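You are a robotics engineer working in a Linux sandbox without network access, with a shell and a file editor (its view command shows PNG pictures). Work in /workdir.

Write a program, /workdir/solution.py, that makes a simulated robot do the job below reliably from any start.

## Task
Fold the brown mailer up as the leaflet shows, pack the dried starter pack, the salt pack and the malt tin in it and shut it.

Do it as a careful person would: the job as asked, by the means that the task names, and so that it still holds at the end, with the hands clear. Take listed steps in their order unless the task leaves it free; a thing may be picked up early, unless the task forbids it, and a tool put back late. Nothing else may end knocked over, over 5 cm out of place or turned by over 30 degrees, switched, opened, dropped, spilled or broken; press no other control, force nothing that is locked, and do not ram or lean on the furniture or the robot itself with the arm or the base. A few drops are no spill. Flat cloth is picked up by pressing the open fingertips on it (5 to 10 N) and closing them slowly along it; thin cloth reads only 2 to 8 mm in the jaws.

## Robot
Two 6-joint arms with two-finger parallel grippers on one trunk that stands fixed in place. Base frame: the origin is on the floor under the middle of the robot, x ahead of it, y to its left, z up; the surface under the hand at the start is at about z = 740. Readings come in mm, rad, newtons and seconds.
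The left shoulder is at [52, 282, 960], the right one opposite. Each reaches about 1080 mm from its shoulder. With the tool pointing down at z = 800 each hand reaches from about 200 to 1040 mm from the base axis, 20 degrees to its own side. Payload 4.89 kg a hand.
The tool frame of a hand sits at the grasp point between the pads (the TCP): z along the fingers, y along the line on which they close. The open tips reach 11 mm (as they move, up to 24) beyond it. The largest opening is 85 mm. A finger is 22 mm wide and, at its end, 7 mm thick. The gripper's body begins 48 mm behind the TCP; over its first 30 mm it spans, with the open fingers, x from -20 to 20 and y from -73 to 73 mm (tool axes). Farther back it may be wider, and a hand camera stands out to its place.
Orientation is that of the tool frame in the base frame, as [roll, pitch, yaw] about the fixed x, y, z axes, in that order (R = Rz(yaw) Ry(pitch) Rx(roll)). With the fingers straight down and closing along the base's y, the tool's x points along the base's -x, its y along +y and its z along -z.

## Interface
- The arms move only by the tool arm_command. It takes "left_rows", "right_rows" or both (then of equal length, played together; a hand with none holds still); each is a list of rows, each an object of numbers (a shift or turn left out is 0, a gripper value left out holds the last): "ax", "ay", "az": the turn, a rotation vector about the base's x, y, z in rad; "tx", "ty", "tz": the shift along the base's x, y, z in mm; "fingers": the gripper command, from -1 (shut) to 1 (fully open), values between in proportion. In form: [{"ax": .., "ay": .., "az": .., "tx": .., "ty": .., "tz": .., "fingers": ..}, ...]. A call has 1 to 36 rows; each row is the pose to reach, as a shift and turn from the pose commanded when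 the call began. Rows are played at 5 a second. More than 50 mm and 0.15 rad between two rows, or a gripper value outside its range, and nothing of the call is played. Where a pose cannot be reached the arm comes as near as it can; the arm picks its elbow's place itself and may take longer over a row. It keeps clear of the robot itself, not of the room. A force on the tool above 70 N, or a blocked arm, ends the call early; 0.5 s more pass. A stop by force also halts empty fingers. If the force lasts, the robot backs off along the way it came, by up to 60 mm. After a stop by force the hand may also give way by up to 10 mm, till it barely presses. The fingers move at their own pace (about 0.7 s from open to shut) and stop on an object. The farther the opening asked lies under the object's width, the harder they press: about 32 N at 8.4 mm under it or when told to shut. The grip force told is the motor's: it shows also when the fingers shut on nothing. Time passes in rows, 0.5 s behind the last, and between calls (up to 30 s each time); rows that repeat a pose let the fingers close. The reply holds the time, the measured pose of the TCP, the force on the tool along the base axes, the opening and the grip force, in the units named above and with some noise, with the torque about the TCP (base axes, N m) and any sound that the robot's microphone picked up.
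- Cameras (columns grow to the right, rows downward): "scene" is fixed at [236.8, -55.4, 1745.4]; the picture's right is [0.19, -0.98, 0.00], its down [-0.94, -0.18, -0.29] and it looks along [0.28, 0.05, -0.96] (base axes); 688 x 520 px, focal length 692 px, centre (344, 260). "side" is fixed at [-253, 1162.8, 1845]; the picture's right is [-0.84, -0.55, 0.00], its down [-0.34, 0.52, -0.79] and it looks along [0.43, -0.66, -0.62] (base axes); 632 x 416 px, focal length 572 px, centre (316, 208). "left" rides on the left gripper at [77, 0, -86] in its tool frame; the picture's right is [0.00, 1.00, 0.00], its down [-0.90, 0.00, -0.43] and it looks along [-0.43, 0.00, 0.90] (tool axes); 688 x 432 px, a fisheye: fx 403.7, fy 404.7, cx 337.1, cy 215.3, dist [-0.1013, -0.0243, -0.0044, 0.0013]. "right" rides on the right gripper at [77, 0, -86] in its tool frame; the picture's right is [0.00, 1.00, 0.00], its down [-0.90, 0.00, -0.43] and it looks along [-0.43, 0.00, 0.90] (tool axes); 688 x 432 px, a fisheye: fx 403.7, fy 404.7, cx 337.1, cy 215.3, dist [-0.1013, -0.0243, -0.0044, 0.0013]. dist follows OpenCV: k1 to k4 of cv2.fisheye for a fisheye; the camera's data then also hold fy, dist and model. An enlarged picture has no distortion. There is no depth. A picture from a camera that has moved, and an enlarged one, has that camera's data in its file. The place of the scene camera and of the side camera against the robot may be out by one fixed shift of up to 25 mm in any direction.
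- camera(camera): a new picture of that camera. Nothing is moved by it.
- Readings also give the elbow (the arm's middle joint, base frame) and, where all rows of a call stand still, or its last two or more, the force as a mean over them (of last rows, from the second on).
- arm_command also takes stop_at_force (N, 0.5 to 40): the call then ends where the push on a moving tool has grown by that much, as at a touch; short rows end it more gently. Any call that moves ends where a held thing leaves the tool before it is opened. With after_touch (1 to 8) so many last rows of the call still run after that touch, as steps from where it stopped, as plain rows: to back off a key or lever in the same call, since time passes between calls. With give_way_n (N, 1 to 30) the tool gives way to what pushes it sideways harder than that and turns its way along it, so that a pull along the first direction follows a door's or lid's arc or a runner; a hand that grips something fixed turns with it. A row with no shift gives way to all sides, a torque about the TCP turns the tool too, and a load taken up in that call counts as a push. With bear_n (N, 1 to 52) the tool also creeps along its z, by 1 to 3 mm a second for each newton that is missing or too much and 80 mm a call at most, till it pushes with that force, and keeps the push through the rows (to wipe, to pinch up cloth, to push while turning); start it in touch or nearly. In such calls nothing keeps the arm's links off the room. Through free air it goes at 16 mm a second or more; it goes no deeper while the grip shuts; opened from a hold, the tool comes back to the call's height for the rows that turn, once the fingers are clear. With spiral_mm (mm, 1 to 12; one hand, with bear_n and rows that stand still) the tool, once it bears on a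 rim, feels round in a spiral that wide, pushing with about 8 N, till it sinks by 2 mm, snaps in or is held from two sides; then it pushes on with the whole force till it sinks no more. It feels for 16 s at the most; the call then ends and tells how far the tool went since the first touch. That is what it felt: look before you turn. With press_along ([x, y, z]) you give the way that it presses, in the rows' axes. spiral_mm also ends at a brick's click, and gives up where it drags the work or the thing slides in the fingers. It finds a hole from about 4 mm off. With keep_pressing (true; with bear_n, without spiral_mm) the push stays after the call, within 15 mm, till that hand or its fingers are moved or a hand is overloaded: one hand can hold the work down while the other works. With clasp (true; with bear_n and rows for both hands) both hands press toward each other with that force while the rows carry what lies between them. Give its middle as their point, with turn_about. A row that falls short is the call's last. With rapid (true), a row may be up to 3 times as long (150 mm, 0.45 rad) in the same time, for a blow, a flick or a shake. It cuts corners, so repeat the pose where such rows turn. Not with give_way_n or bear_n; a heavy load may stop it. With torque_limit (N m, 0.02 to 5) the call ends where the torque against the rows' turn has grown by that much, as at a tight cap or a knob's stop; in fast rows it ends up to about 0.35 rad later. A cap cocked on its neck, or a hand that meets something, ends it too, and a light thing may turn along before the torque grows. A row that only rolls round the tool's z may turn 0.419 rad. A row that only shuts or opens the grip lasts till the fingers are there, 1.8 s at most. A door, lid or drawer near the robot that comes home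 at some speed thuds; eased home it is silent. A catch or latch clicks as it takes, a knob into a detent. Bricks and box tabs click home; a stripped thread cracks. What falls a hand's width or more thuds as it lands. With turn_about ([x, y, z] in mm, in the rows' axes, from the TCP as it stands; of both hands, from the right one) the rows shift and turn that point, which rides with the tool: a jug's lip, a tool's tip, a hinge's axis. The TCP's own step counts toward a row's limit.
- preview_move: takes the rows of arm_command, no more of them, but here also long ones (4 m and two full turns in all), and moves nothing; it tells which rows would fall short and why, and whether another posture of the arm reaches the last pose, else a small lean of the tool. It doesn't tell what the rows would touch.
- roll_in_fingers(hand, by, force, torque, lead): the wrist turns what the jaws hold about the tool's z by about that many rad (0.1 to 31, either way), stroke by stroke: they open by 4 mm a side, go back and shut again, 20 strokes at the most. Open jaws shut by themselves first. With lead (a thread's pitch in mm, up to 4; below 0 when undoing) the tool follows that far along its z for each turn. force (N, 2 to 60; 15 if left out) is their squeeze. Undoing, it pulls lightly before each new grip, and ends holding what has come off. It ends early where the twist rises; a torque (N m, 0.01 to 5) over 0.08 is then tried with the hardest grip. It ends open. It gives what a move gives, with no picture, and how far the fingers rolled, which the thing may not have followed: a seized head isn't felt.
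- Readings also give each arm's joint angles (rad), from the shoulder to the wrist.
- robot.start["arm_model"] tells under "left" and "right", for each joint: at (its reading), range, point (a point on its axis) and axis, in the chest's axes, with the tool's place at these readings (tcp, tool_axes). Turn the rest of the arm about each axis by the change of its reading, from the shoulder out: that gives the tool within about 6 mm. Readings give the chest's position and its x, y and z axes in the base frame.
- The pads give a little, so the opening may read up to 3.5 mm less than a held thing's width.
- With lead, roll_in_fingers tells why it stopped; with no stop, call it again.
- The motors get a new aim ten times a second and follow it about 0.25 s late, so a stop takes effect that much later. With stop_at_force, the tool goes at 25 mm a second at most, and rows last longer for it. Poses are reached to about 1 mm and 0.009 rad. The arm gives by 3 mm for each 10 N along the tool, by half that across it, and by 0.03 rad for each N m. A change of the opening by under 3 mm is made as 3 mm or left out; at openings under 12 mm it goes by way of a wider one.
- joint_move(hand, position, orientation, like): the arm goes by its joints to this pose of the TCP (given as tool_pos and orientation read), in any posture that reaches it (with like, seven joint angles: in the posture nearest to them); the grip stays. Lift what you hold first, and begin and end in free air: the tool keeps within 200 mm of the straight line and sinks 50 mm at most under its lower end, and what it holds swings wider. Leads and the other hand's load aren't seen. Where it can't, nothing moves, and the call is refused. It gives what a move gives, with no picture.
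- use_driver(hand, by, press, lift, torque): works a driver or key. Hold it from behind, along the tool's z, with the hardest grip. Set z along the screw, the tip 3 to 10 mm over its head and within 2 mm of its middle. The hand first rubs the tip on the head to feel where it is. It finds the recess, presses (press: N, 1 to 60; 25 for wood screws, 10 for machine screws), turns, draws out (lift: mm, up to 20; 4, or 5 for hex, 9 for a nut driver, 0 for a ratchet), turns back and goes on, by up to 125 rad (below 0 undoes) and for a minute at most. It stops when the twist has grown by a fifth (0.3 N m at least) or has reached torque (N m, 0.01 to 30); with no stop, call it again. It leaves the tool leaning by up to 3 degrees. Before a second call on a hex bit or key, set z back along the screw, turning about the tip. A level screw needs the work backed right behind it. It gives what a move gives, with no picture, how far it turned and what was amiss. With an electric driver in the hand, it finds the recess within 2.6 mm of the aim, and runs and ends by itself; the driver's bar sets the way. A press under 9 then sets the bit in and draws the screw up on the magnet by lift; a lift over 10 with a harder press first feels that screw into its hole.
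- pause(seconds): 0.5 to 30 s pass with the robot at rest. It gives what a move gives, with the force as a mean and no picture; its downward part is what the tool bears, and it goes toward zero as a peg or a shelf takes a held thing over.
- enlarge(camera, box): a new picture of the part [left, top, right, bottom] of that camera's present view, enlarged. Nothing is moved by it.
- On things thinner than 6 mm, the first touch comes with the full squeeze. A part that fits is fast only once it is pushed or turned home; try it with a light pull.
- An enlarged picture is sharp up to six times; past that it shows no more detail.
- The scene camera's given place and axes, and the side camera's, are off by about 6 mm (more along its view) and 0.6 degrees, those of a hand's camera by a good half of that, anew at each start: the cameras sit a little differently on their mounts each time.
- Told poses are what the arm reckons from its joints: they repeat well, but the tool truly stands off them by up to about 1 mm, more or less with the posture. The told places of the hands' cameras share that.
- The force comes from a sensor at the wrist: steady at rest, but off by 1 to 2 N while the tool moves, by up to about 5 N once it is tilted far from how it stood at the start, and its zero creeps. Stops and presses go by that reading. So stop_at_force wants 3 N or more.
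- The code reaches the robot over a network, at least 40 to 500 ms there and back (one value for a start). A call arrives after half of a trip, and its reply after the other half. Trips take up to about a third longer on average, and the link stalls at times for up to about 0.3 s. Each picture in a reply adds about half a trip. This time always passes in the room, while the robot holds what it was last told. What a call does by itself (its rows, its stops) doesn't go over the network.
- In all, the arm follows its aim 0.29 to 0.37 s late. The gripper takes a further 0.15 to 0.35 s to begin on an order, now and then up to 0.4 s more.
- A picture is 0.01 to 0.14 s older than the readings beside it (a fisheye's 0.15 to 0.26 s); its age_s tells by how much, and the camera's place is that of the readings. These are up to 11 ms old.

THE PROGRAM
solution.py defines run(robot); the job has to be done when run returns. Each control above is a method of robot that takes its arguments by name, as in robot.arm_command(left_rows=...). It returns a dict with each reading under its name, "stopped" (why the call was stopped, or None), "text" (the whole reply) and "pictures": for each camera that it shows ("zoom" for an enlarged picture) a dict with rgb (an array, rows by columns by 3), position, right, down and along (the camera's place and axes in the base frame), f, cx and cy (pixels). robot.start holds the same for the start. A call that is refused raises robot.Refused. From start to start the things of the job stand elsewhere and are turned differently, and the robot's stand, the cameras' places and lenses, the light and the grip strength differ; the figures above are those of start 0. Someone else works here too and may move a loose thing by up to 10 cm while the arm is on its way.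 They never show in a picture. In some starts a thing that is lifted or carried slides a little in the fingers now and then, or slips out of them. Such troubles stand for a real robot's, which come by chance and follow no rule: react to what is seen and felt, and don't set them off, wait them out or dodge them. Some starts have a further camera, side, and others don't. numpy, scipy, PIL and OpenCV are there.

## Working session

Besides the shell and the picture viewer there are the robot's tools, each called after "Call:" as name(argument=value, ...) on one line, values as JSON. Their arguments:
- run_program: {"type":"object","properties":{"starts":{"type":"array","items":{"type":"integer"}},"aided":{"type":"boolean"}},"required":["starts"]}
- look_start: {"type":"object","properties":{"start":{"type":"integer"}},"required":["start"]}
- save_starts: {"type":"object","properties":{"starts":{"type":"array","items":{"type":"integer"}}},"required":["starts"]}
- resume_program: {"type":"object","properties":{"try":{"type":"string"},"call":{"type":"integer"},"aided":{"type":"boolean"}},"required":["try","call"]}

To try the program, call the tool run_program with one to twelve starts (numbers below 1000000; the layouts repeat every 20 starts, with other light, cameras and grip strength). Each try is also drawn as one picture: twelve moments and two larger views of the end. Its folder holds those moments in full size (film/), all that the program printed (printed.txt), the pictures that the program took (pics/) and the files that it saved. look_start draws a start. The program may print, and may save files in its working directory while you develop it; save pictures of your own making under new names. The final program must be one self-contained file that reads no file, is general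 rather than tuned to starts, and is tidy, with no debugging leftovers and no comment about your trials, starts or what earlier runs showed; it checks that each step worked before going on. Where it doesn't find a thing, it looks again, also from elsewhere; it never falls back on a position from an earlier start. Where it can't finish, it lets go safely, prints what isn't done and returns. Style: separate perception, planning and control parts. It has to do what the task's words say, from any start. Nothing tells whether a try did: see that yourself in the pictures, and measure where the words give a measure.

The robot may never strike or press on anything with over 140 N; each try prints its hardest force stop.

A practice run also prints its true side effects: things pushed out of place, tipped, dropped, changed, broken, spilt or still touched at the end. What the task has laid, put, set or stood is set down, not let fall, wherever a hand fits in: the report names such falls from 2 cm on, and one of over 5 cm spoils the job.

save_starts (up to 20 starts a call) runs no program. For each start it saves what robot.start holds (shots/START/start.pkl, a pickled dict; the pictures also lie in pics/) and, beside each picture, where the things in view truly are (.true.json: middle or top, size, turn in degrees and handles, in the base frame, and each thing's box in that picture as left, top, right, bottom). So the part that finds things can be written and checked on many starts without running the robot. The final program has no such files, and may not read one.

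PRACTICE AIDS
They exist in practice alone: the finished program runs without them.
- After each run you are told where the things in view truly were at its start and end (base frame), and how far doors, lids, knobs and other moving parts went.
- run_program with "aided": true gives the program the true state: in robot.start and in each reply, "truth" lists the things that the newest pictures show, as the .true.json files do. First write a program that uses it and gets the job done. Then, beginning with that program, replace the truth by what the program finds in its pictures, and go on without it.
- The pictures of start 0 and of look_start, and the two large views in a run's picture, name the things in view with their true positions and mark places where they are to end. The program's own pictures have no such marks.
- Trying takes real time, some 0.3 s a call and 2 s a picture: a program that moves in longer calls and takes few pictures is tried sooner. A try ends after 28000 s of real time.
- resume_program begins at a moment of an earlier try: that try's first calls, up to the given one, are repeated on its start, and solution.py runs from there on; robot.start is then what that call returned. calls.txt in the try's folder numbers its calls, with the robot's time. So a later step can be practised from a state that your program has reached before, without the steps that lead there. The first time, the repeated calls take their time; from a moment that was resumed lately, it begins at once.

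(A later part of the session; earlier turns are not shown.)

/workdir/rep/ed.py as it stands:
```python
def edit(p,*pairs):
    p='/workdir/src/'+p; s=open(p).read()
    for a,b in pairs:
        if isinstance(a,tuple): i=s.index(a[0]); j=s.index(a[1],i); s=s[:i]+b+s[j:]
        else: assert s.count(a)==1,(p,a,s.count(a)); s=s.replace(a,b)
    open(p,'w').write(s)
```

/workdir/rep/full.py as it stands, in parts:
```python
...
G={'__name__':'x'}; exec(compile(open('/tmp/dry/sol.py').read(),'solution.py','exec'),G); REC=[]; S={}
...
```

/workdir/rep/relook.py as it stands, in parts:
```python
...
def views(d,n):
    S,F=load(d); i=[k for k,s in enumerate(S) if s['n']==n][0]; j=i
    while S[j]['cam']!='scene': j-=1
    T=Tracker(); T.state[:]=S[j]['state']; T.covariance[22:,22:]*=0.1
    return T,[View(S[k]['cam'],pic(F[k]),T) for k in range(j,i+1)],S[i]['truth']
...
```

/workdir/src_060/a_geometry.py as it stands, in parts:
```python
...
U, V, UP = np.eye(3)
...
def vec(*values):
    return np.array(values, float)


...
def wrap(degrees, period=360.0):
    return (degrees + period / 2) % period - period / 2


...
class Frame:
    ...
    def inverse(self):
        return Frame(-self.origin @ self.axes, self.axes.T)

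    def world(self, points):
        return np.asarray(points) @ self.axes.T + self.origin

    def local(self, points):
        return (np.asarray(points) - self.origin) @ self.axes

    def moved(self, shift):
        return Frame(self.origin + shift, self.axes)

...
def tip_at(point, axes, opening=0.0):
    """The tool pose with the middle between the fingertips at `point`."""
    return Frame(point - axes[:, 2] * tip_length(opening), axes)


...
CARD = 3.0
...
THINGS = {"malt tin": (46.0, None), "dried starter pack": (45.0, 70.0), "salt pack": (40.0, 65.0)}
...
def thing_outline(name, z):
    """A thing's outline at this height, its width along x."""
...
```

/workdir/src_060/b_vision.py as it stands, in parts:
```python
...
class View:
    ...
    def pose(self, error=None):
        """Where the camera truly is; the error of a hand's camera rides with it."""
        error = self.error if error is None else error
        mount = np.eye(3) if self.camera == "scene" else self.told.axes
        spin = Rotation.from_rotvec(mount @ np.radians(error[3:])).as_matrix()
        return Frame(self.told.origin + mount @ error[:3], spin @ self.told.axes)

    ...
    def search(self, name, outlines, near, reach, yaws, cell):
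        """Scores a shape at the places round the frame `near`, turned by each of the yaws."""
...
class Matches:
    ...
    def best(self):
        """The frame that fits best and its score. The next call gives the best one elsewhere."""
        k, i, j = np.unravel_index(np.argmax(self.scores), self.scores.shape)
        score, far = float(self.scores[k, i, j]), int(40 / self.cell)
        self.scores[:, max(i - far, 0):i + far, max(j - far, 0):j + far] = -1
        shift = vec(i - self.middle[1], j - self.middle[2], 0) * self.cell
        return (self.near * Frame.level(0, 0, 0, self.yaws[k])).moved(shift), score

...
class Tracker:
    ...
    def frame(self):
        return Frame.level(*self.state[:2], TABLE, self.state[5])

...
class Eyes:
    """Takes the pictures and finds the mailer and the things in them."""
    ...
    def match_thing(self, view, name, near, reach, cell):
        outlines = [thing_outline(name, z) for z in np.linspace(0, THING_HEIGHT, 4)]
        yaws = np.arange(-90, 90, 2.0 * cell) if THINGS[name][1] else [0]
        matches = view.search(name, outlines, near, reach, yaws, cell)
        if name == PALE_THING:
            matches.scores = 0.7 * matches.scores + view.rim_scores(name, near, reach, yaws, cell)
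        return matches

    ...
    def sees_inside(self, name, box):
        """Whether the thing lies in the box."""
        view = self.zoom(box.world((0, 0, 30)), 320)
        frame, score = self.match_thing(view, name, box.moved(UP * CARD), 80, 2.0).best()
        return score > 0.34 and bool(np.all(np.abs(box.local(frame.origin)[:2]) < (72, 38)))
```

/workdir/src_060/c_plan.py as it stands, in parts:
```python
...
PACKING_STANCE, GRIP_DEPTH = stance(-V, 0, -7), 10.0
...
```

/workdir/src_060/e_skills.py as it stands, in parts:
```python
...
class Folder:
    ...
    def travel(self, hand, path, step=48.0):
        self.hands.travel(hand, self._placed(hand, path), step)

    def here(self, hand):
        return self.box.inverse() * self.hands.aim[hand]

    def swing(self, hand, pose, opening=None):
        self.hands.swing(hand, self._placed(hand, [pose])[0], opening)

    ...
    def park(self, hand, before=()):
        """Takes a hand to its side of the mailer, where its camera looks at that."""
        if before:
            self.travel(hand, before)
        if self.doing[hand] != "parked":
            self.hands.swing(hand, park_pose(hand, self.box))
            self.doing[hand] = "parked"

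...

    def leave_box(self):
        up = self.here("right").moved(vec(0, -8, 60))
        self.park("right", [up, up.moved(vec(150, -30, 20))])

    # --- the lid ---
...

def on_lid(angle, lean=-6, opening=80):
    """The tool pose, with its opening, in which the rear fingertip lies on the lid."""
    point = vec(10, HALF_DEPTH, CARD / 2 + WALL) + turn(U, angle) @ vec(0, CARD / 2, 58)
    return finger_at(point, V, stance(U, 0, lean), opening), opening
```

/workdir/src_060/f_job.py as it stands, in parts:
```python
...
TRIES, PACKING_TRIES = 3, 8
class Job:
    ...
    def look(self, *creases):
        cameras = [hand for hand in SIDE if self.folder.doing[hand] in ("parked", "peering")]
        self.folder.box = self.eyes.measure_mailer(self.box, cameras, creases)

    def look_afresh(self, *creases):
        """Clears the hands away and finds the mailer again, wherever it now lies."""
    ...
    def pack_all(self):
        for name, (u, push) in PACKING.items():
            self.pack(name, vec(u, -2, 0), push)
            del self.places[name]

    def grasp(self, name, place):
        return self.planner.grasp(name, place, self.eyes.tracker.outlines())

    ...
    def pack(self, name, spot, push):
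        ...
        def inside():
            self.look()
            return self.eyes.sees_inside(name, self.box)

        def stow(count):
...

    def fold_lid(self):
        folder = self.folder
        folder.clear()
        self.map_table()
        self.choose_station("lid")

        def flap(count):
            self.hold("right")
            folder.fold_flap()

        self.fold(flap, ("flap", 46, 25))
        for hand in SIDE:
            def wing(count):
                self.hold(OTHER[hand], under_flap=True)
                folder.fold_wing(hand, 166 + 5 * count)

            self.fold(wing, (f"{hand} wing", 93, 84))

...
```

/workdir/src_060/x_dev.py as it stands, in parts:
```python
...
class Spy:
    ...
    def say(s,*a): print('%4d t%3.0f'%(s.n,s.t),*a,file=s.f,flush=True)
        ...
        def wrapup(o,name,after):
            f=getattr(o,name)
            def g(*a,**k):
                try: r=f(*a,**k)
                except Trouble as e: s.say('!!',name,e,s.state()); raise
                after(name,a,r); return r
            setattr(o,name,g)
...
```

View /workdir/view/a.png

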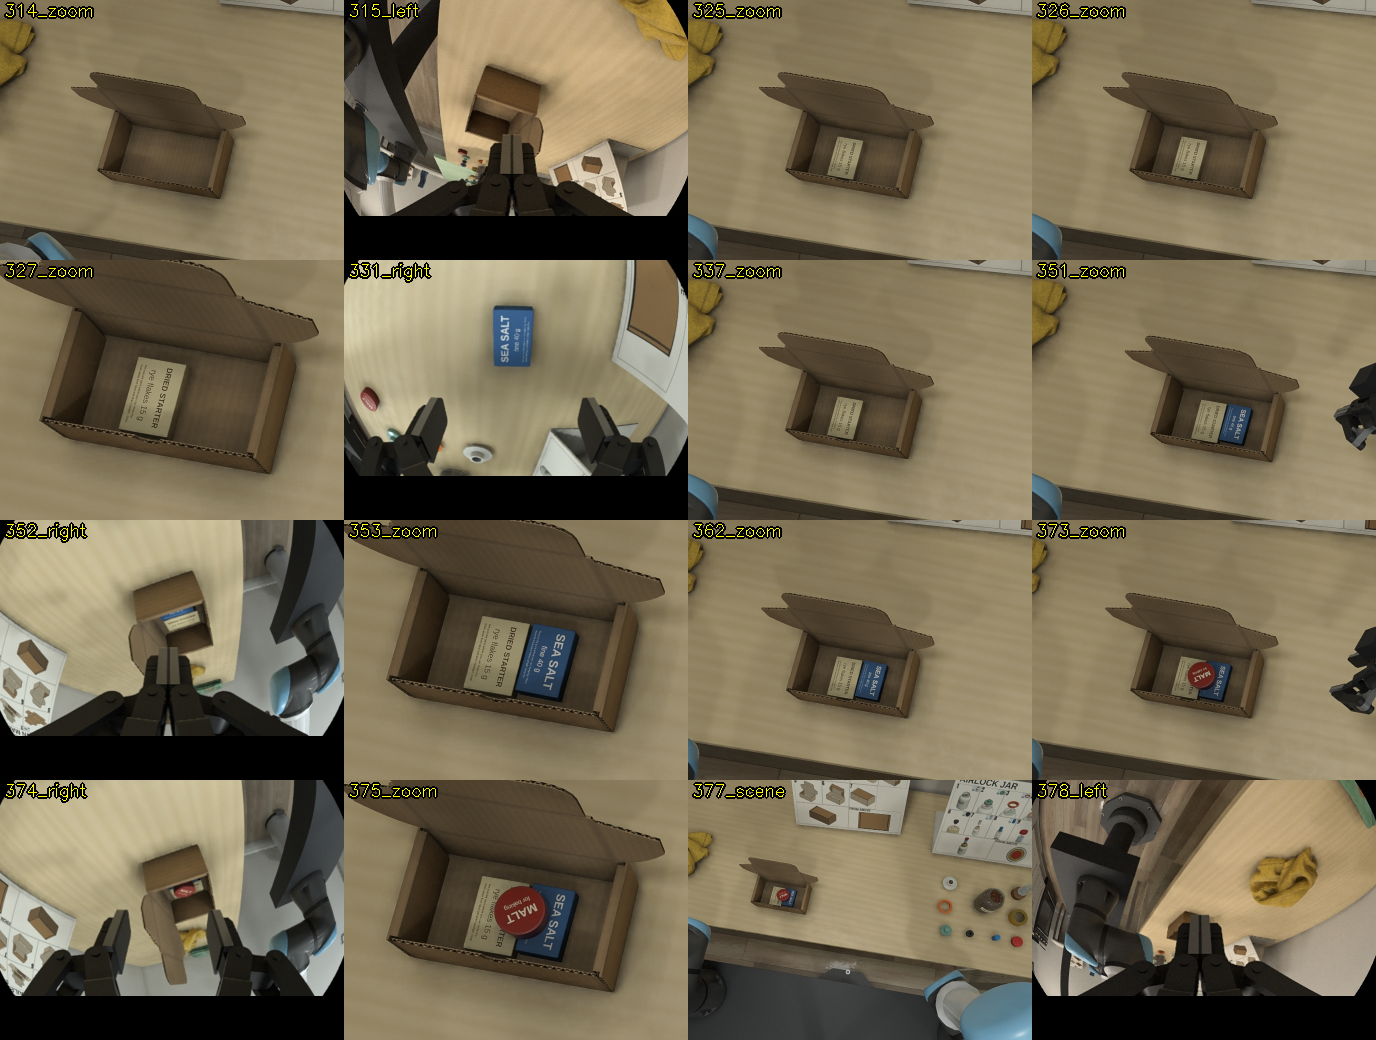

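```bash
cd /workdir; ls rep; ls; cat all.sh; grep -ln "sees_inside" rep/* *.py 2>/dev/null; sed -n '/def match_thing/,/def sees_inside/p' src/b_vision.py; grep -n "THINGS\b" -A6 src/a_geometry.py | head -60; grep -n "PACKING_STANCE\|def tip_against\|def packing_grip\|GRIP_DEPTH" -A3 src/a_geometry.py src/c_*.py | head -90
```

```text
arm.py
bench.py
c138.py
calls.py
clear.py
dbg.py
dev.py
dry.py
ed.py
ends.py
evalcol.py
evalneg.py
evalseek.py
evalst.py
evalst2.py
feas.py
full.py
g162.py
ins.py
jar.py
map.py
mkset.py
occl.py
prs.py
relook.py
res.py
seatlog.py
seen.py
sim.py
st.py
st168.py
stage.py
vis.py
all.sh
all_t.sh
build.py
exp
g1.py
geo.py
hits.sh
last.sh
lg
mk
pics
r
rect.py
rep
runs
sheet.py
shots
solution.py
src
src_046
src_051b
src_053
src_060
src_ctx4
start0
tl
view
#!/bin/bash
# all.sh hook layouts...
cd /workdir; hook=$1; shift
./mk src/x_dev.py; cp solution.py /tmp/dry/sol.py
export OMP_NUM_THREADS=1 OPENBLAS_NUM_THREADS=1
printf '%s\n' "$@" | xargs -P2 -I{} sh -c "./r rep/full.py {} $hook > /tmp/dry/out{}.txt 2>&1"
for n in "$@"; do cut -c1-250 /tmp/dry/out$n.txt; done
solution.py
    def match_thing(self, view, name, near, reach, cell):
        outlines = [thing_outline(name, z) for z in np.linspace(0, THING_HEIGHT, 4)]
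        yaws = np.arange(-90, 90, 2.0 * cell) if THINGS[name][1] else [0]
        matches = view.search(name, outlines, near, reach, yaws, cell)
        if name == PALE_THING:
            matches.scores = 0.7 * matches.scores + view.rim_scores(name, near, reach, yaws, cell)
        return matches

    def seek_thing(self, name):
        """Likely places of a thing anywhere in the newest scene picture, the likeliest first."""
        matches = self.match_thing(self.scene, name, Frame.level(480, 50, TABLE, -90), (320, 500), 2.5)
        places = [matches.best() for _ in range(3)]
        return [frame for frame, score in places if score > max(0.3, places[0][1] - 0.25)]

    def measure_thing(self, name, near, camera):
        """The thing's exact place as this camera sees it, or None."""
        view = self.zoom(near.origin, 420) if camera == "scene" else self.view(camera)
        rough = self.match_thing(view, name, near, 130, 2.5).best()[0]
        frame, score = self.match_thing(view, name, rough, 10, 1.0).best()
        return frame if score > 0.45 else None

    def sees_inside(self, name, box):
174:THINGS = {"malt tin": (46.0, None), "dried starter pack": (45.0, 70.0), "salt pack": (40.0, 65.0)}
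175-THING_HEIGHT = 17.0
176-
177-
178-def thing_outline(name, z):
179-    """A thing's outline at this height, its width along x."""
180:    width, length = THINGS[name]
181-    if length:
182-        outline = dotted(both_halves([(width / 2, -length / 2), (width / 2, length / 2)]))
183-    else:
184-        outline = width / 2 * np.c_[cos(np.arange(0, 360, 15)), sin(np.arange(0, 360, 15))]
185-    return np.insert(outline, 2, z, axis=1)
src/a_geometry.py:112:def tip_against(point, push, axes, opening=0.0):
src/a_geometry.py-113-    """The tool pose whose fingertips, moving along `push`, just reach `point`."""
src/a_geometry.py-114-    reach = PAD_HALF_WIDTH * abs(axes[:, 0] @ push) + (opening / 2 + PAD_THICKNESS) * abs(axes[:, 1] @ push)
src/a_geometry.py-115-    return tip_at(point - reach * push, axes, opening)
--
src/c_plan.py:22:def packing_grip(name):
src/c_plan.py-23-    """The tool's pose on a thing, in that thing's frame. The wrist leans, to keep off the lid."""
src/c_plan.py:24:    return tip_at(UP * (THING_HEIGHT - GRIP_DEPTH), PACKING_STANCE, THINGS[name][0])
src/c_plan.py-25-
src/c_plan.py-26-
src/c_plan.py-27-def patch(u_first, u_last, v_first, v_last):
--
src/c_plan.py:32:PACKING_STANCE, GRIP_DEPTH = stance(-V, 0, -7), 10.0
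src/c_plan.py-33-PRISING, PRISING_SPOT, HOLDING_SPOT = stance(-V, 0, 3), vec(0, -131, 0), vec(0, 20, CARD)
src/c_plan.py-34-
src/c_plan.py-35-# For each stage: the area in which both arms reach all round the mailer, and the room that the hands need there.
```

```bash
cd /workdir; cat src/x_dev.py | head -120; cat rep/ends.py
```

```text
# ---------------- development only ----------------
import pickle, traceback
np.set_printoptions(precision=1, suppress=True, linewidth=250)
def short(n): return ''.join(w[0] for w in n.split()) if n!='lid' else n
PIV={'back wall':(0,51.6),'front wall':(0,-51.6),'left outer wall':(-93.4,0),'right outer wall':(93.4,0)}
MINE={'fw':'front','bw':'back','lid':'lid','tf':'flap',**{h[0]+k:f'{h} {n}' for h in SIDE for k,n in dict(be='back ear',fe='front ear',lw='wing',ow='outer',wt='top',iw='inner').items()}}
class Spy:
    def __init__(s,robot):
        s.r=robot; s.T={}; s.n=0; s.t=0; s.f=open('log.txt','w'); s.g=open('all.txt','w'); s.ang={}; s.saved=[]; s.job=None; s.pics=[]
    def say(s,*a): print('%4d t%3.0f'%(s.n,s.t),*a,file=s.f,flush=True)
    def __getattr__(s,n):
        f=getattr(s.r,n)
        if n in('start','Refused'): return f
        def g(**k):
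            s.n+=1; r=f(**k); s.t=r.get('time',s.t); now={t['name'].replace('brown mailer ',''):t for t in r.get('truth',[])}
            s.T={**s.T,**now} if n in('camera','enlarge') else now
            if n in('camera','enlarge'): s.pics.append(s.n); s.saved.append(dict(n=s.n,cam=k['camera'],truth=now,state=s.job.eyes.tracker.state.copy()))
            else:
                x=' | '.join(l for l in r['text'].split('\n') if l.strip() and not l.startswith(('time','left_','right_','chest','left joints allow','right joints allow','stops so far','hardest press')) and 'as much as was asked' not in l)
                print(s.n,'t%.0f'%s.t,n,*[(h[0],np.round(r[h+'_tool_pos']).tolist(),np.round(r[h+'_force']).tolist(),r[h+'_gripper_width']) for h in SIDE],*['%s=%.0f'%(short(k),v['now']) for k,v in now.items() if 'now' in v and short(k) in MINE],file=s.g,flush=True)
                if x: s.say('    >',(x or r['stopped'])[:230])
            return r
        return g
    def fit(s):
        T=s.T; A=[];B=[]
        for k,p in PIV.items():
            if k in T and 'pivot' in T[k]: A.append(p); B.append(T[k]['pivot'][:2])
        if 'brown mailer' in T:
            m=T['brown mailer']
            for e in(-1,0,1): A.append((e*60,0)); B.append(np.array(m['centre'][:2])+e*60*vec(cos(m['yaw']),sin(m['yaw'])))
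        if len(A)<2: return None
        A=np.array(A,float);B=np.array(B,float); a,b=(A-A.mean(0))@[1,1j],(B-B.mean(0))@[1,1j]; z=np.sum(b*a.conj()); z/=abs(z); c=B.mean(0)@[1,1j]-z*(A.mean(0)@[1,1j])
        return Frame.level(c.real,c.imag,740,np.degrees(np.angle(z)))
    def state(s,est=False):
        j=s.job; f=s.fit(); now={short(k):round(v['now']) for k,v in s.T.items() if 'now' in v and short(k) in MINE}; out=[]
        ch={k:v for k,v in now.items() if abs(v-s.ang.get(k,0))>=3}; s.ang.update(ch)
        if f and j.box: d=f.local(j.box.origin); out.append('err(%.1f %.1f %.1f)'%(d[0],d[1],wrap(j.box.yaw-f.yaw)))
        m=s.T.get('brown mailer',{})
        if m and m.get('tilt',0)>2: out.append('tilt%.0f'%m['tilt'])
        out+=['%s=%d'%x for x in ch.items()]
        if est: out+=['[%s~%d/%d]'%(k,j.angle(MINE[k]),v) for k,v in now.items() if abs(j.angle(MINE[k])-v)>5]
        else: out+=['%s%s w%.1f'%(k[0].upper(),j.hands.force(k)@j.box.axes,j.hands.opening(k)) for k in SIDE if j.box and j.folder.doing[k] in('pinching','pressing')]
        return ' '.join(out)
    def watch(s,job):
        s.job=job
        def wrapup(o,name,after):
            f=getattr(o,name)
            def g(*a,**k):
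                try: r=f(*a,**k)
                except Trouble as e: s.say('!!',name,e,s.state()); raise
                after(name,a,r); return r
            setattr(o,name,g)
        fr=lambda f:f and '%.0f %.0f %.0f'%(*f.origin[:2],f.yaw)
        for n in 'drag draw_away hold_down hold_front hold_under_flap hold_back back_stop carry prise_front_wall slide fold_front_wall scoop fold_back_wall fold_ear fold_wing raise_side roll seat pick put shove fold_flap tuck_in press_lid put_back'.split():
            wrapup(job.folder,n,lambda n,a,r:s.say(' ',n,a[0] if a and isinstance(a[0],str) else '',s.state(),'w%.1f'%job.hands.opening('right') if n=='pick' else ''))
        upd=Tracker.update
        def update(k,v): s.L=0; s.L=upd(k,v); return s.L
        Tracker.update=update
        wrapup(job,'look',lambda n,a,r:s.say('look',fr(job.box),'L%d'%s.L,s.state(True)))
        wrapup(job,'gauge',lambda n,a,r:s.say('gauged',fr(job.box),s.state(True),job.eyes.tracker.state[22:].reshape(3,6).round(1).tolist()))
        wrapup(job,'map_table',lambda n,a,r:(s.say('map edge %.0f back %.0f'%(job.planner.table.edge.mean(),job.planner.table.back),{k[:4]:[fr(x) for x in v] for k,v in job.places.items()}),pickle.dump(dict(vars(job.planner.table)),open('map%d.pkl'%s.n,'wb'))))
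        wrapup(job.planner,'station',lambda n,a,r:s.say('station',a[0],fr(r)))
        wrapup(job.planner,'prise',lambda n,a,r:s.say('plan',r[0],r[1],r[2][:,2]*10))
        wrapup(job.planner,'slide',lambda n,a,r:s.say('plan slide',r[0],len(r[2]),'of',len(a[1]),fr(r[2][-1])))
        def thing(n,a,r):
            t=s.T.get(a[0]); s.say('thing',a[0][:4],fr(r),t and r and 'err %s %.0f'%((r.origin-t['centre'])[:2],wrap(r.yaw+90-t['yaw'],180)))
        wrapup(job.eyes,'measure_thing',thing)
        wrapup(job.eyes,'sees_inside',lambda n,a,r:s.say('inside',a[0][:4],r,[(k[:4],(s.fit() or job.box).local(s.T[k]['centre']),round(s.T[k].get('tilt',0))) for k in THINGS if k in s.T]))
        best=Matches.best
        def b(m):
            r=best(m); s.scores.append('%.2f'%r[1]); return r
        s.scores=[]; Matches.best=b; say=s.say
        def say2(*a): say(*a,'sc '+','.join(s.scores[-9:]) if s.scores else ''); s.scores.clear()
        s.say=say2
_run,_Job=run,Job
def run(robot):
    global Job
    spy=Spy(robot)
    def Job(r): j=_Job(r); spy.watch(j); globals().get('tweak',lambda *a:0)(j,spy); return j
    try: _run(spy)
    except Exception: traceback.print_exc(); spy.say(traceback.format_exc())
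    finally: pickle.dump(spy.saved,open('saved.pkl','wb')); spy.say('end',spy.state(True))
import sys,glob,cv2,numpy as np
ims=[]
for d in sorted(glob.glob(f'runs/{sys.argv[1]}_start*')):
    Z=sorted(glob.glob(d+'/pics/*zoom.png'),key=lambda f:int(f.split('/')[-1].split('_')[0]))
    pair=[cv2.resize(cv2.imread(z)[120:440,184:504],(220,220),interpolation=cv2.INTER_AREA) for z in (Z[-2],Z[-1])]
    im=np.hstack(pair); cv2.putText(im,d.split('start')[1],(4,18),0,.6,(0,0,255),2); ims.append(im)
ims+=[ims[0]*0]*(-len(ims)%3)
cv2.imwrite('view/a.png',np.vstack([np.hstack(ims[i:i+3]) for i in range(0,len(ims),3)]))
```

```bash
cd /workdir; cat rep/ins.py; echo ------; cat rep/evalst2.py; echo -----; cat rep/full.py; ls runs/*/saved.pkl | tail -40 | tr '\n' ' '; grep -h "inside" runs/05*/log.txt 2>/dev/null | cut -c1-220 | tail -12
```

```text
from relook import *
import re
for d in sorted(glob.glob('/workdir/runs/050_start*'))+sorted(glob.glob('/workdir/runs/045_start*')):
    log=open(d+'/log.txt').read()
    out=[]
    for m in re.finditer(r'^\s*(\d+) t\s*\d+ inside (\w+) (\w+)',log,re.M):
        n=int(m.group(1))
        try: T,V_,tr=views(d,n-1)
        except Exception as e: out.append('x'); continue
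        box=T.frame; E=Eyes(None)
        row=[]
        for v in V_:
            if v.camera=='right': continue
            for name in THINGS:
                f,sc=E.match_thing(v,name,box.moved(UP*CARD),80,2.0).best()
                ok=np.all(np.abs(box.local(f.origin)[:2])<(72,38))
                row.append('%3d%s'%(sc*100,'*' if ok and sc>.3 else ' '))
            row.append('/')
        out.append(m.group(2)+':'+''.join(row))
    print(d[-8:],' '.join(out))
------
from relook import *
from multiprocessing import Pool
NAME='dried starter pack'
SET=pickle.load(open('/tmp/starter_set.pkl','rb'))
st=np.zeros(40); st[:2]=(450,220); st[5]=-90; st[6:22]=60
t=dict(centre=(270,-150,748),yaw=None)
X=[dict(f='runs/053_start162/pics/%s.png'%f,kind='162'+f[4],state=st,t=t) for f in '314_right 327_right 342_right 372_right 384_right 414_right 444_right 474_right 360_right 357_right 347_zoom 389_zoom 322_scene 026_scene'.split()]
E_=Eyes(None)
def one(a):
    o,gain=a; p=pic(o['f']); p['rgb']=np.clip(p['rgb']*gain,0,255).astype(np.uint8)
    T=Tracker(); T.state[:]=o['state']; v=View('right' if o['kind'] in('hover','162r') else 'scene',p,T)
    c=np.array(o['t']['centre']); near=Frame.level(c[0]+7,c[1]-4,TABLE+(3 if o['kind']=='box' else 0),-90)
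    t0=time.time(); M=E_.match_thing(v,NAME,near,{'scene':300,'162s':300,'box':80}.get(o['kind'],130),2.0 if o['kind']=='box' else 2.5); dt=time.time()-t0
    (f,s),(f2,s2)=M.best(),M.best()
    g,sf=E_.match_thing(v,NAME,f,10,1.0).best()
    return o['kind'],o['f'],[s,sf,s2,np.linalg.norm((g.origin-c)[:2]),abs(wrap(g.yaw+90-(o['t']['yaw'] or 0),180)),dt]
if __name__=='__main__':
    np.set_printoptions(precision=2)
    for r in Pool(2).map(one,[(o,1) for o in X]): print(r[1][-13:],np.array(r[2]))
    for gain in map(float,sys.argv[1:]):
        R=Pool(2).map(one,[(o,gain) for o in SET])
        for k in ('hover','scene','box'):
            A=np.array([r[2] for r in R if r[0]==k]); print(gain,k,'min',A.min(0),'p50',np.median(A,0),'max',A.max(0))
-----
"""Runs solution.py on the stand-in with pictures: full.py layout [hook.py]; leaves /tmp/dry/N/log.txt, rec.pkl, film.png"""
from seen import *
import runpy,os,time
np.set_printoptions(precision=1,suppress=True,linewidth=200)
n=int(sys.argv[1]); os.makedirs(f'/tmp/dry/{n}',exist_ok=True); os.chdir(f'/tmp/dry/{n}'); os.system('rm -f map*.pkl'); s=Seen(n); t0=time.time()
G={'__name__':'x'}; exec(compile(open('/tmp/dry/sol.py').read(),'solution.py','exec'),G); REC=[]; S={}
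old=G.get('tweak')
def tweak(j,spy):
    S['j']=j; S['spy']=spy; say=spy.say
    def say2(*a):
        h={' '.join(map(str,k)) for k in s.S['hits']}; s.S['hits']={}; m=s.S['maxf']; s.S['maxf']=0
        say(*a,*(['HITS',h] if h else []),*(['maxF %.0f'%m] if m>25 else []))
        if a[0]=='look': s.snap(str(spy.n))
    spy.say=say2
    if old: old(j,spy)
G['tweak']=tweak; track=s.track
JAR=np.array([t['centre'][:2] for f in glob.glob(f'/workdir/shots/{n}/pics/*.true.json') for t in json.load(open(f))['things'] if t['name']=='lid disc'][0])+(-65,-130)
def tr(aim):
    j=S.get('j')
    if j and j.box and j.steps: REC.append((j.steps[0][0],dict(j.folder.doing),sys._getframe(5).f_code.co_name,(j.box.origin,j.box.axes),dict(aim),{h:s.S['q'][h].copy() for h in H}))
    track(aim)
    for h in H if j else ():
        A=j.hands.arms[h]; g=A.own_gap(A.capsules(s.S['q'][h]))
        if g<40: s.S['hits'].setdefault((h,'self',int(g//20*20)),0)
        a,b,r=A.capsules(s.S['q'][h]); P=a[:,None]+(b-a)[:,None]*np.linspace(0,1,12)[:,None]
        g=(np.hypot(np.maximum(0,np.linalg.norm(P[...,:2]-JAR,axis=-1)-42),np.maximum(0,P[...,2]-860))-r[:,None]).min()
        if g<35: s.S['hits'].setdefault((h,'JAR',int(g//10*10)),0)
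        if G['meets_deck'](G['Frame'](*aim[h])): s.S['hits'].setdefault((h,'DECK'),0)
s.track=tr; s.view=[((-550,-450,380),(0,20,70),dict(fov=46,W=300,Hh=220))]
if len(sys.argv)>2: exec(open(sys.argv[2]).read())
G['run'](s); pickle.dump(REC,open('rec.pkl','wb')); s.frames and s.sheet('film.png',5,30)
r=s.reply(); b=r['truth'][0]; B=G['Frame'].level(*b['centre'],b['yaw'])
print(n,'sim %.0f real %.0f'%(s.S['t'],time.time()-t0),{k:round(v) for k,v in s.angles().items() if abs(v-90)>4},[B.local(t['centre']).round() for t in r['truth'][1:4]])
runs/045_start102/saved.pkl runs/045_start104/saved.pkl runs/045_start106/saved.pkl runs/045_start107/saved.pkl runs/045_start109/saved.pkl runs/045_start112/saved.pkl runs/045_start113/saved.pkl runs/045_start117/saved.pkl runs/045_start118/saved.pkl runs/045_start90/saved.pkl runs/050_start116/saved.pkl runs/050_start121/saved.pkl runs/050_start123/saved.pkl runs/050_start124/saved.pkl runs/050_start125/saved.pkl runs/050_start126/saved.pkl runs/050_start127/saved.pkl runs/050_start129/saved.pkl runs/050_start132/saved.pkl runs/050_start133/saved.pkl runs/050_start137/saved.pkl runs/050_start138/saved.pkl runs/052_start140/saved.pkl runs/052_start146/saved.pkl runs/052_start147/saved.pkl runs/052_start148/saved.pkl runs/052_start149/saved.pkl runs/052_start150/saved.pkl runs/052_start151/saved.pkl runs/052_start152/saved.pkl runs/052_start153/saved.pkl runs/052_start154/saved.pkl runs/052_start157/saved.pkl runs/052_start295/saved.pkl runs/054_start168/saved.pkl runs/055_start168/saved.pkl runs/056_start168/saved.pkl runs/057_start168/saved.pkl runs/058_start168/saved.pkl runs/059_start168/saved.pkl  371 t842 inside salt False [('malt', array([423.7, 252.4,   8. ]), 0), ('drie', array([-49.9,  -6.9,  11. ]), 0), ('salt', array([131. ,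   0.3,   8. ]), 0)] sc -0.17
 411 t922 inside salt True [('malt', array([423.2, 252.1,   8. ]), 0), ('drie', array([-50.7,  -6.6,  11. ]), 0), ('salt', array([52.3, -2.9, 11. ]), 0)] sc 0.80
 434 t968 inside malt False [('malt', array([131.1,  -4.7,   8. ]), 0), ('drie', array([-50.9,  -6.9,  11. ]), 0), ('salt', array([52.1, -3.1, 11. ]), 0)] sc 0.24
 471 t1037 inside malt True [('malt', array([ 2.3, -2.7, 11. ]), 0), ('drie', array([-50.7,  -6.6,  11. ]), 0), ('salt', array([52.3, -2.9, 11. ]), 0)] sc 0.69
 282 t570 inside drie True [('malt', array([385.,  27.,   8.]), 0), ('drie', array([-49.,  -5.,  11.]), 0), ('salt', array([374., -86.,   8.]), 0)] sc 0.49
 308 t613 inside salt True [('malt', array([384.8,  27. ,   8. ]), 0), ('drie', array([-49.2,  -5. ,  11. ]), 0), ('salt', array([51.8, -0. , 11. ]), 0)] sc 0.78
 331 t646 inside malt True [('malt', array([ 2.8, -3. , 11. ]), 0), ('drie', array([-49.2,  -5. ,  11. ]), 0), ('salt', array([51.8, -0. , 11. ]), 0)] sc 0.71
 288 t577 inside drie True [('malt', array([543.8, -45.1,   8. ]), 0), ('drie', array([-50.8,  -1.6,  11. ]), 0), ('salt', array([410.6, 206.2,   8. ]), 0)] sc 0.64
 313 t623 inside salt False [('malt', array([543.8, -42.5,   8. ]), 0), ('drie', array([-51. ,  -1.9,  11. ]), 0), ('salt', array([132.6, -31.7,   8. ]), 0)] sc -0.08
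 352 t688 inside salt True [('malt', array([543.8, -45.3,   8. ]), 0), ('drie', array([-50.8,  -1.5,  11. ]), 0), ('salt', array([51.3, -1.2, 11. ]), 0)] sc 0.54
 375 t728 inside malt False [('malt', array([139. ,   2.4,   8. ]), 0), ('drie', array([-51. ,  -1.9,  11. ]), 0), ('salt', array([51. , -1.1, 11. ]), 0)] sc 0.17
 412 t785 inside malt True [('malt', array([ 2.2, -0.8, 11. ]), 0), ('drie', array([-50.8,  -1.5,  11. ]), 0), ('salt', array([51.3, -1.2, 11. ]), 0)] sc 0.64
```

```bash
cd /workdir; sed -n '/^class Matches/,/^class /p' src/b_vision.py; sed -n '/^def park_pose/,/^def /p' src/c_plan.py src/e_skills.py; sed -n 1,60p src/c_plan.py; sed -n 90,122p src/a_geometry.py
```

```text
class Matches:
    """The scores of a search, by yaw and place."""

    def __init__(self, scores, near, yaws, cell):
        self.scores, self.near, self.yaws, self.cell = scores, near, yaws, cell
        self.middle = np.array(scores.shape) // 2

    def best(self):
        """The frame that fits best and its score. The next call gives the best one elsewhere."""
        k, i, j = np.unravel_index(np.argmax(self.scores), self.scores.shape)
        score, far = float(self.scores[k, i, j]), int(40 / self.cell)
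        self.scores[:, max(i - far, 0):i + far, max(j - far, 0):j + far] = -1
        shift = vec(i - self.middle[1], j - self.middle[2], 0) * self.cell
        return (self.near * Frame.level(0, 0, 0, self.yaws[k])).moved(shift), score

    def unmoved(self):
        """The best score close to the frame round which was searched."""
        return float(self.scores[tuple(slice(m - 1, m + 2) for m in self.middle)].max())


class Tracker:
def park_pose(hand, box):
    s = SIDE[hand]
    return Frame.level(*box.origin, -90) * tip_at(vec(s * 250, -10, 180), stance(s * U - 0.3 * V, s * 36))


def wall_pinch(u, camera, lean, angle):


ASIDE = {"left": Frame((200, 880, TABLE + 300), stance(V - 0.5 * U, -12, 30)),
         "right": Frame((430, -660, TABLE + 300), stance(-V - 0.3 * U))}


def park_pose(hand, box):
    s = SIDE[hand]
    return Frame.level(*box.origin, -90) * tip_at(vec(s * 250, -10, 180), stance(s * U - 0.3 * V, s * 36))


def wall_pinch(u, camera, lean, angle):
    """The tool pose that pinches the front wall when that stands at `angle`."""
    foot, spin = vec(0, -HALF_DEPTH, CARD / 2), turn(U, 90 - angle)
    return Frame(foot - spin @ foot, spin) * tip_at(vec(u, -HALF_DEPTH, 36), stance(camera, lean), CARD)


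def slide_pinch(side):
    return wall_pinch(side * 28, side * U, 0, 86)


def packing_grip(name):
    """The tool's pose on a thing, in that thing's frame. The wrist leans, to keep off the lid."""
    return tip_at(UP * (THING_HEIGHT - GRIP_DEPTH), PACKING_STANCE, THINGS[name][0])


def patch(u_first, u_last, v_first, v_last):
    return np.array([(u_first, v_first, 0), (u_last, v_first, 0), (u_last, v_last, 0), (u_first, v_last, 0)], float)


BLANK_MIDDLE = vec(0, 77, 0)
PACKING_STANCE, GRIP_DEPTH = stance(-V, 0, -7), 10.0
PRISING, PRISING_SPOT, HOLDING_SPOT = stance(-V, 0, 3), vec(0, -131, 0), vec(0, 20, CARD)

# For each stage: the area in which both arms reach all round the mailer, and the room that the hands need there.
STATIONS = {
    "walls": ([(316, 130), (316, 250), (420, 320), (480, 320), (480, 110), (340, 110)], [patch(-220, 30, 200, 300)]),
    "sides": ([(433, 275), (450, 330), (500, 330), (500, 275)],
              [patch(-245, 245, -100, 130), patch(-290, 290, -36, -16), patch(-380, 380, -40, -10), patch(-150, 150, 0, 160)]),
    "lid": ([(415, 180), (415, 240), (450, 260), (500, 250), (500, 180)], [patch(-160, 160, -130, 150)]),
}


class Planner:
    """Chooses poses and routes from the arms' reach and the map of the table."""

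    def __init__(self, arms):
        self.arms, self.table = arms, None

    def viewpoints(self, hand, box):
        """Poses from which this hand's camera sees the whole blank, from two sides."""
        middle, arm = box.world(BLANK_MIDDLE), self.arms[hand]
        home = unit((arm.points[0] - middle) * (1, 1, 0))
        poses = [Frame(middle + 30 * home + 67 * way + UP * 310, stance(way)) for way in (turn(UP, a) @ home for a in (-75, 75))]
        return [pose for pose in poses if arm.follow([pose])]

    def _room_behind(self, capsules):
        """How far an arm keeps from the leaflet, which leans away from it."""
        ends, radii = np.vstack(capsules[:2]), np.tile(capsules[2], 2)
        return np.min(self.table.back + np.minimum(0.4 * (ends[:, 2] - TABLE), 150) - ends[:, 0] - radii)


PAD_HALF_WIDTH, PAD_THICKNESS = 11.0, 6.7


def tip_length(opening):
    """How far the fingertips reach beyond the TCP at this opening."""
    return np.sqrt(57.5 ** 2 - (opening / 2 - 5.5) ** 2) - 33.0


def stance(camera, lean_u=0.0, lean_v=0.0):
    """Tool axes with the fingers down, the wrist leaning so, and the camera toward `camera`."""
    z = -unit((np.tan(np.radians(lean_u)), np.tan(np.radians(lean_v)), 1.0))
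    x = unit(camera - z * (camera @ z))
    return np.column_stack([x, np.cross(z, x), z])


def tip_at(point, axes, opening=0.0):
    """The tool pose with the middle between the fingertips at `point`."""
    return Frame(point - axes[:, 2] * tip_length(opening), axes)


def tip_against(point, push, axes, opening=0.0):
    """The tool pose whose fingertips, moving along `push`, just reach `point`."""
    reach = PAD_HALF_WIDTH * abs(axes[:, 0] @ push) + (opening / 2 + PAD_THICKNESS) * abs(axes[:, 1] @ push)
    return tip_at(point - reach * push, axes, opening)


# The mailer's frame lies on the table under the middle of its base: u runs along the base to the
# right, v across it toward the lid. Outlines are those of the flat blank.
CARD = 3.0
HALF_DEPTH, HALF_LENGTH, EAR_HINGE, WING_HINGE, WALL, LID = 51.6, 93.4, 90.0, 82.0, 61.0, 99.6
```

```bash
cd /workdir; cat rep/relook.py | head -40; cat > rep/insacc.py <<'EOF'
from relook import *
import re
from multiprocessing import Pool
def one(d):
    log=open(d+'/log.txt').read(); out=[]
    for m in re.finditer(r'^\s*(\d+) t\s*\d+ inside (drie|salt) True (.*) sc',log,re.M):
        n=int(m.group(1)); name=[k for k in THINGS if k.startswith(m.group(2))][0]
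        tru=re.search(r"'%s', array\(\[([^\]]*)\]"%m.group(2),m.group(3))
        if not tru: continue
        tru=np.array(eval(tru.group(1)))
        try: T,V_,tr=views(d,n-1)
        except Exception as e: continue
        box=T.frame; E=Eyes(None)
        v=[v for v in V_ if v.camera=='scene'][-1]
        f,sc=E.match_thing(v,name,box.moved(UP*CARD),80,2.0).best()
        g,s2=E.match_thing(v,name,f,10,1.0).best()
        out.append((d[-8:],name[:4],*(box.local(f.origin)-tru)[:2],wrap(f.yaw-box.yaw,180),sc,*(box.local(g.origin)-tru)[:2],wrap(g.yaw-box.yaw,180),s2))
    return out
if __name__=='__main__':
    D=[d for k in ('045','050','052') for d in sorted(glob.glob(f'/workdir/runs/{k}_start*'))]
    R=sum(Pool(2).map(one,D),[])
    np.set_printoptions(precision=2,suppress=True,linewidth=200)
    for k in ('drie','salt'):
        A=np.array([r[2:] for r in R if r[1]==k]); print(k,len(A),'\nmin',A.min(0),'\nmed',np.median(A,0),'\nmax',A.max(0))
EOF
./mk; time ./r rep/insacc.py
```

```text
"""relook.py rundir n [creases]: repeats the look whose last picture is call n, from the saved state; draws evidence."""
from vis import *
import os
def load(d):
    S=pickle.load(open(d+'/saved.pkl','rb')); F=sorted(glob.glob(d+'/pics/*.png'),key=lambda f:int(f.split('/')[-1].split('_')[0]))
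    F=[f for f in F if not f.split('/')[-1].startswith('000')]; assert len(F)==len(S),(len(F),len(S)); return S,F
def pic(f):
    p={k:(np.array(v) if isinstance(v,list) else v) for k,v in json.load(open(f[:-3]+'json')).items()}; p['rgb']=cv2.imread(f)[:,:,::-1].copy(); return p
def views(d,n):
    S,F=load(d); i=[k for k,s in enumerate(S) if s['n']==n][0]; j=i
    while S[j]['cam']!='scene': j-=1
    T=Tracker(); T.state[:]=S[j]['state']; T.covariance[22:,22:]*=0.1
    return T,[View(S[k]['cam'],pic(F[k]),T) for k in range(j,i+1)],S[i]['truth']
if __name__=='__main__':
    T,V_,tr=views(sys.argv[1],int(sys.argv[2])); cre=sys.argv[3:]; before={c:T.angle(c) for c in cre}; T.put(T.frame)
    for c in cre:
        T.expect(c,before[c],5.); idx=6+CREASES.index(c)
        for v in V_:
            o=[]
            for a in range(0,101,7): s=T.state.copy(); s[idx]=a; o.append(T.agreement([v],s))
            print(c,v.camera,(np.array(o)-max(o)).round().astype(int))
        T.scan(V_,c); print('scan',T.angle(c))
    print('L',T.update(V_),{c:round(T.angle(c)) for c in CREASES})
    sheet([draw(v,T.outlines(),.75,'mailer') for v in V_],3)
drie 24 
min [ -5.01  -1.08 -10.     0.64  -4.99  -2.08  -4.     0.58] 
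med [-1.03  0.65 -2.    1.21 -0.96  0.06  0.    1.28] 
max [ 0.26  3.25  2.    1.38  1.79  8.25 10.    1.42]
salt 24 
min [-7.28 -0.35 -6.    0.55 -6.28 -1.03  0.    0.57] 
med [-0.27  0.48  2.    0.81 -0.97  0.15  0.    0.84] 
max [ 2.3   1.77 14.    0.87  1.28  2.66 10.    0.9 ]
real	0m12.650s
user	0m21.341s
sys	0m0.561s
```

```bash
cd /workdir; cat > /tmp/e1.py <<'EOF'
from ed import edit
edit('b_vision.py',('''    def sees_inside(self, name, box):
        """Whether the thing lies in the box."""
''','''    def find_inside(self, name, box):
        """The thing's place in the box, in the box's frame, or None if it isn't in there."""
'''),('''        return score > 0.34 and bool(np.all(np.abs(box.local(frame.origin)[:2]) < (72, 38)))
''','''        place = box.inverse() * frame
        return place if score > 0.34 and np.all(np.abs(place.origin[:2]) < (72, 38)) else None
'''))
edit('e_skills.py',('''    def leave_box(self):
        up = self.here("right").moved(vec(0, -8, 60))
        self.park("right", [up, up.moved(vec(150, -30, 20))])
''','''    def enter_box(self):
        middle = tip_at(vec(0, -2, 40), PACKING_STANCE)
        above, outside = out_of_box(middle)
        self.park("right")
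        self.swing("right", outside, 0)
        self.travel("right", [above, middle], step=35)

    def leave_box(self):
        self.park("right", out_of_box(self.here("right")))
'''),('''def on_lid(angle, lean=-6, opening=80):
''','''def out_of_box(pose):
    """The way from a pose in the box, up past the lid and over the right wall."""
    above = pose.moved(vec(0, -8, 60))
    return [above, above.moved(vec(150, -30, 20))]


def on_lid(angle, lean=-6, opening=80):
'''))
edit('f_job.py',('''            self.pack(name, vec(u, -2, 0), push)
            del self.places[name]
''','''            self.pack(name, vec(u, -2, 0), push)
            del self.places[name]
            if push:
                self.push_aside(name, vec(u + push, -2, 0))
'''),('''            return self.eyes.sees_inside(name, self.box)
''','''            return self.eyes.find_inside(name, self.box) is not None
'''),('''    def fold_lid(self):
''','''    def push_aside(self, name, goal):
        """Where a pack lies short of its goal in the box, as after a slip, pushes it there if the hand fits behind it."""
        folder, way = self.folder, U * np.sign(goal[0])
        for _ in range(TRIES):
            place = self.eyes.find_inside(name, self.box)
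            if place is None or (goal - place.origin) @ way < 12:
                return
            rear = np.min(place.world(thing_outline(name, 0)) @ way)
            if rear < -22:
                return
            print(f"{self.steps[0][0]}: the {name} lies short of its place")
            try:
                folder.enter_box()
                folder.shove(goal + way * (rear - goal @ way), goal - way * THINGS[name][0] / 2)
                folder.leave_box()
                self.look()
            except Trouble:
                self.look_afresh()

    def fold_lid(self):
'''))
edit('x_dev.py',("wrapup(job.eyes,'sees_inside',lambda n,a,r:s.say('inside',a[0][:4],r,","wrapup(job.eyes,'find_inside',lambda n,a,r:s.say('inside',a[0][:4],fr(r),"))
EOF
PYTHONPATH=rep python3 /tmp/e1.py; grep -n "sees_inside" -r src
cat > /tmp/noshove.py <<'EOF'
_tw=G['tweak']
def tw(j,spy):
    _tw(j,spy); sh=j.folder.shove; import sys as _s
    def shove(a,b):
        if _s._getframe(1).f_code.co_name=='stow': raise G['Trouble']('test slip')
        return sh(a,b)
    j.folder.shove=shove
G['tweak']=tw
EOF
time ./all.sh /tmp/noshove.py 15 3; ./mk; for n in 15 3; do grep -n -A32 "thing drie" /tmp/dry/$n/log.txt | cut -c1-260; done
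```

```text
packing the three things: the dried starter pack lies short of its place
packing the three things: the salt pack lies short of its place
The mailer is folded, packed and shut.
15 sim 772 real 145 {} [array([-47.,   4.,  10.]), array([54., -1., 10.]), array([ 5.,  1., 10.])]
packing the three things: the dried starter pack lies short of its place
packing the three things: the salt pack lies short of its place
The mailer is folded, packed and shut.
3 sim 759 real 147 {} [array([-47.,   4.,  10.]), array([53., -0., 10.]), array([ 5.,  2., 10.])]
64: 248 t456 thing drie 510 -119 -98 err [0. 0.] 1 sc 1.11,1.14
65- 253 t463   pick  err(0.3 0.7 -0.0) w44.7 
66- 255 t463 look 460 302 -90 L1555 err(0.2 0.6 -0.1) sc 0.95
67- 262 t474   put  err(0.2 0.6 -0.1)  
68- 267 t485 look 460 302 -90 L945 err(0.2 0.6 -0.1) sc 0.85
69- 268 t485 look 460 301 -90 L945 err(0.2 0.5 -0.1) sc 0.85
70- 269 t485 inside drie -20 -2 2 [('malt', array([559.1, -74.8,   8.5]), 0), ('drie', array([-21.8,  -1.2,  11.5]), 0), ('salt', array([428. , 177.6,   8.5]), 0)] sc 1.34
71- 270 t485 inside drie -20 -2 2 [('malt', array([559.1, -74.8,   8.5]), 0), ('drie', array([-21.8,  -1.2,  11.5]), 0), ('salt', array([428. , 177.6,   8.5]), 0)] sc 1.34
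72- 276 t501   shove  err(0.3 0.5 -0.1)  
73- 280 t506 look 460 301 -90 L1585 err(0.3 0.7 -0.0) sc 0.85
74- 281 t506 inside drie -48 -2 2 [('malt', array([559.1, -74.8,   8.5]), 0), ('drie', array([-49.5,  -1.1,  11.5]), 0), ('salt', array([428. , 177.6,   8.5]), 0)] sc 1.32
75- 284 t511 thing salt 635 -128 -177 err [ 0.  -0.5] -1 sc 0.90,0.95
76- 289 t518   pick  err(0.3 0.7 -0.0) w39.8 
77- 290 t518 look 460 301 -90 L940 err(0.3 0.7 -0.0) sc 0.85
78- 297 t530   put  err(0.3 0.7 -0.0)  
79- 301 t538 look 460 301 -90 L950 err(0.3 0.6 -0.1) sc 0.80
80- 302 t538 look 460 301 -90 L955 err(0.3 0.6 -0.1) sc 0.80
81- 303 t538 inside salt 22 -2 2 [('malt', array([559.1, -74.8,   8.5]), 0), ('drie', array([-49.5,  -1.1,  11.5]), 0), ('salt', array([22.3, -1.7, 11.5]), 0)] sc 0.92
82- 304 t538 inside salt 22 -2 2 [('malt', array([559.1, -74.8,   8.5]), 0), ('drie', array([-49.5,  -1.1,  11.5]), 0), ('salt', array([22.3, -1.7, 11.5]), 0)] sc 0.92
83- 310 t554   shove  err(0.2 0.6 -0.1)  
84- 314 t559 look 460 302 -90 L1555 err(0.2 0.6 -0.0) sc 0.80
85- 315 t559 inside salt 52 -2 2 [('malt', array([559.1, -74.8,   8.5]), 0), ('drie', array([-49.5,  -1.1,  11.5]), 0), ('salt', array([53. , -1.8, 11.5]), 0)] sc 0.85
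86- 318 t562 thing malt 382 -258 -90 err [ 0.5 -0.5] 53 sc 0.88,0.94
87- 323 t569   pick  err(0.2 0.6 -0.0) w45.8 
88- 324 t569 look 460 301 -90 L955 err(0.2 0.6 -0.1) sc 0.80
89- 331 t580   put  err(0.2 0.6 -0.1)  
90- 335 t585 look 460 301 -90 L1865 err(0.3 0.7 0.0) sc 0.77
91- 336 t585 inside malt 4 -2 -0 [('malt', array([ 3.2, -1.9, 11.5]), 0), ('drie', array([-49.5,  -1.1,  11.5]), 0), ('salt', array([53. , -1.8, 11.5]), 0)] sc 0.85
92- 340 t590 map edge 284 back 752 {} 
93- 340 t590 station lid 456 222 -90 
94- 345 t599 look 460 302 -90 L2460 err(0.2 0.8 -0.0) sc 0.78
95- 350 t607   hold_front right err(0.3 0.1 -0.1) R[-0.  -0.4  4.7] w2.6  
96- 352 t607 look 460 301 -90 L1200 err(0.4 0.6 -0.0) sc 0.56
64: 248 t449 thing drie 476 -78 -53 err [0.  0.5] 0 sc 1.10,1.13
65- 253 t457   pick  err(-0.2 -0.2 -0.0) w44.7 
66- 255 t457 look 497 334 -90 L1725 err(-0.1 -0.2 -0.1) sc 0.94
67- 262 t468   put  err(-0.1 -0.2 -0.1)  
68- 267 t478 look 497 333 -90 L1230 err(0.3 -0.3 0.0) sc 0.82
69- 268 t478 look 497 334 -90 L1185 err(0.1 -0.4 0.0) sc 0.81
70- 269 t478 inside drie -22 -2 -2 [('malt', array([502.7,  14.6,   8.5]), 0), ('drie', array([-22.1,  -2.3,  11.5]), 0), ('salt', array([295.1, -63.6,   8.5]), 0)] sc 1.43
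71- 270 t478 inside drie -22 -2 -2 [('malt', array([502.7,  14.6,   8.5]), 0), ('drie', array([-22.1,  -2.3,  11.5]), 0), ('salt', array([295.1, -63.6,   8.5]), 0)] sc 1.43
72- 276 t494   shove  err(0.1 -0.4 0.0)  
73- 280 t499 look 497 334 -90 L1830 err(0.0 -0.2 0.0) sc 0.81
74- 281 t499 inside drie -50 -2 -2 [('malt', array([502.7,  14.6,   8.5]), 0), ('drie', array([-49.7,  -2.4,  11.5]), 0), ('salt', array([295.1, -63.6,   8.5]), 0)] sc 1.40
75- 284 t502 thing salt 432 40 -87 err [0.5 1. ] 0 sc 0.89,0.94
76- 289 t509   pick  err(0.0 -0.2 0.0) w39.8 
77- 290 t509 look 497 334 -90 L1150 err(-0.0 -0.3 0.0) sc 0.81
78- 297 t520   put  err(-0.0 -0.3 0.0)  
79- 301 t528 look 497 334 -90 L1150 err(-0.0 -0.2 0.0) sc 0.76
80- 302 t528 look 497 334 -90 L1075 err(-0.2 -0.2 0.0) sc 0.76
81- 303 t528 inside salt 22 -2 2 [('malt', array([502.7,  14.6,   8.5]), 0), ('drie', array([-49.7,  -2.4,  11.5]), 0), ('salt', array([22. , -2.6, 11.5]), 0)] sc 0.91
82- 304 t528 inside salt 22 -2 2 [('malt', array([502.7,  14.6,   8.5]), 0), ('drie', array([-49.7,  -2.4,  11.5]), 0), ('salt', array([22. , -2.6, 11.5]), 0)] sc 0.91
83- 310 t544   shove  err(-0.2 -0.2 0.0)  
84- 314 t548 look 497 334 -90 L1855 err(0.1 -0.2 0.1) sc 0.76
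85- 315 t548 inside salt 52 -2 2 [('malt', array([502.7,  14.6,   8.5]), 0), ('drie', array([-49.7,  -2.4,  11.5]), 0), ('salt', array([52.5, -2.6, 11.5]), 0)] sc 0.90
86- 318 t551 thing malt 510 -168 -90 err [0.5 0.5] -22 sc 0.88,0.94
87- 323 t559   pick  err(0.1 -0.2 0.1) w45.8 
88- 324 t559 look 497 334 -90 L1165 err(-0.1 -0.2 0.1) sc 0.76
89- 331 t569   put  err(-0.1 -0.2 0.1)  
90- 335 t574 look 497 334 -90 L2105 err(0.0 -0.2 0.1) sc 0.72
91- 336 t574 inside malt 2 -2 -0 [('malt', array([ 2.9, -2.7, 11.5]), 0), ('drie', array([-49.7,  -2.4,  11.5]), 0), ('salt', array([52.5, -2.6, 11.5]), 0)] sc 0.89
92- 340 t579 map edge 284 back 760 {} 
93- 340 t579 station lid 416 222 -90 
94- 345 t587 look 497 334 -90 L2620 err(-0.2 -0.1 0.0) sc 0.73
95- 350 t596   hold_front right err(-0.1 0.1 -0.1) R[ 0.  -0.4  4.7] w2.6  
96- 352 t596 look 497 334 -90 L1395 err(-0.2 -0.1 -0.0) sc 0.61
real	2m28.456s
user	4m48.619s
sys	0m0.555s
```

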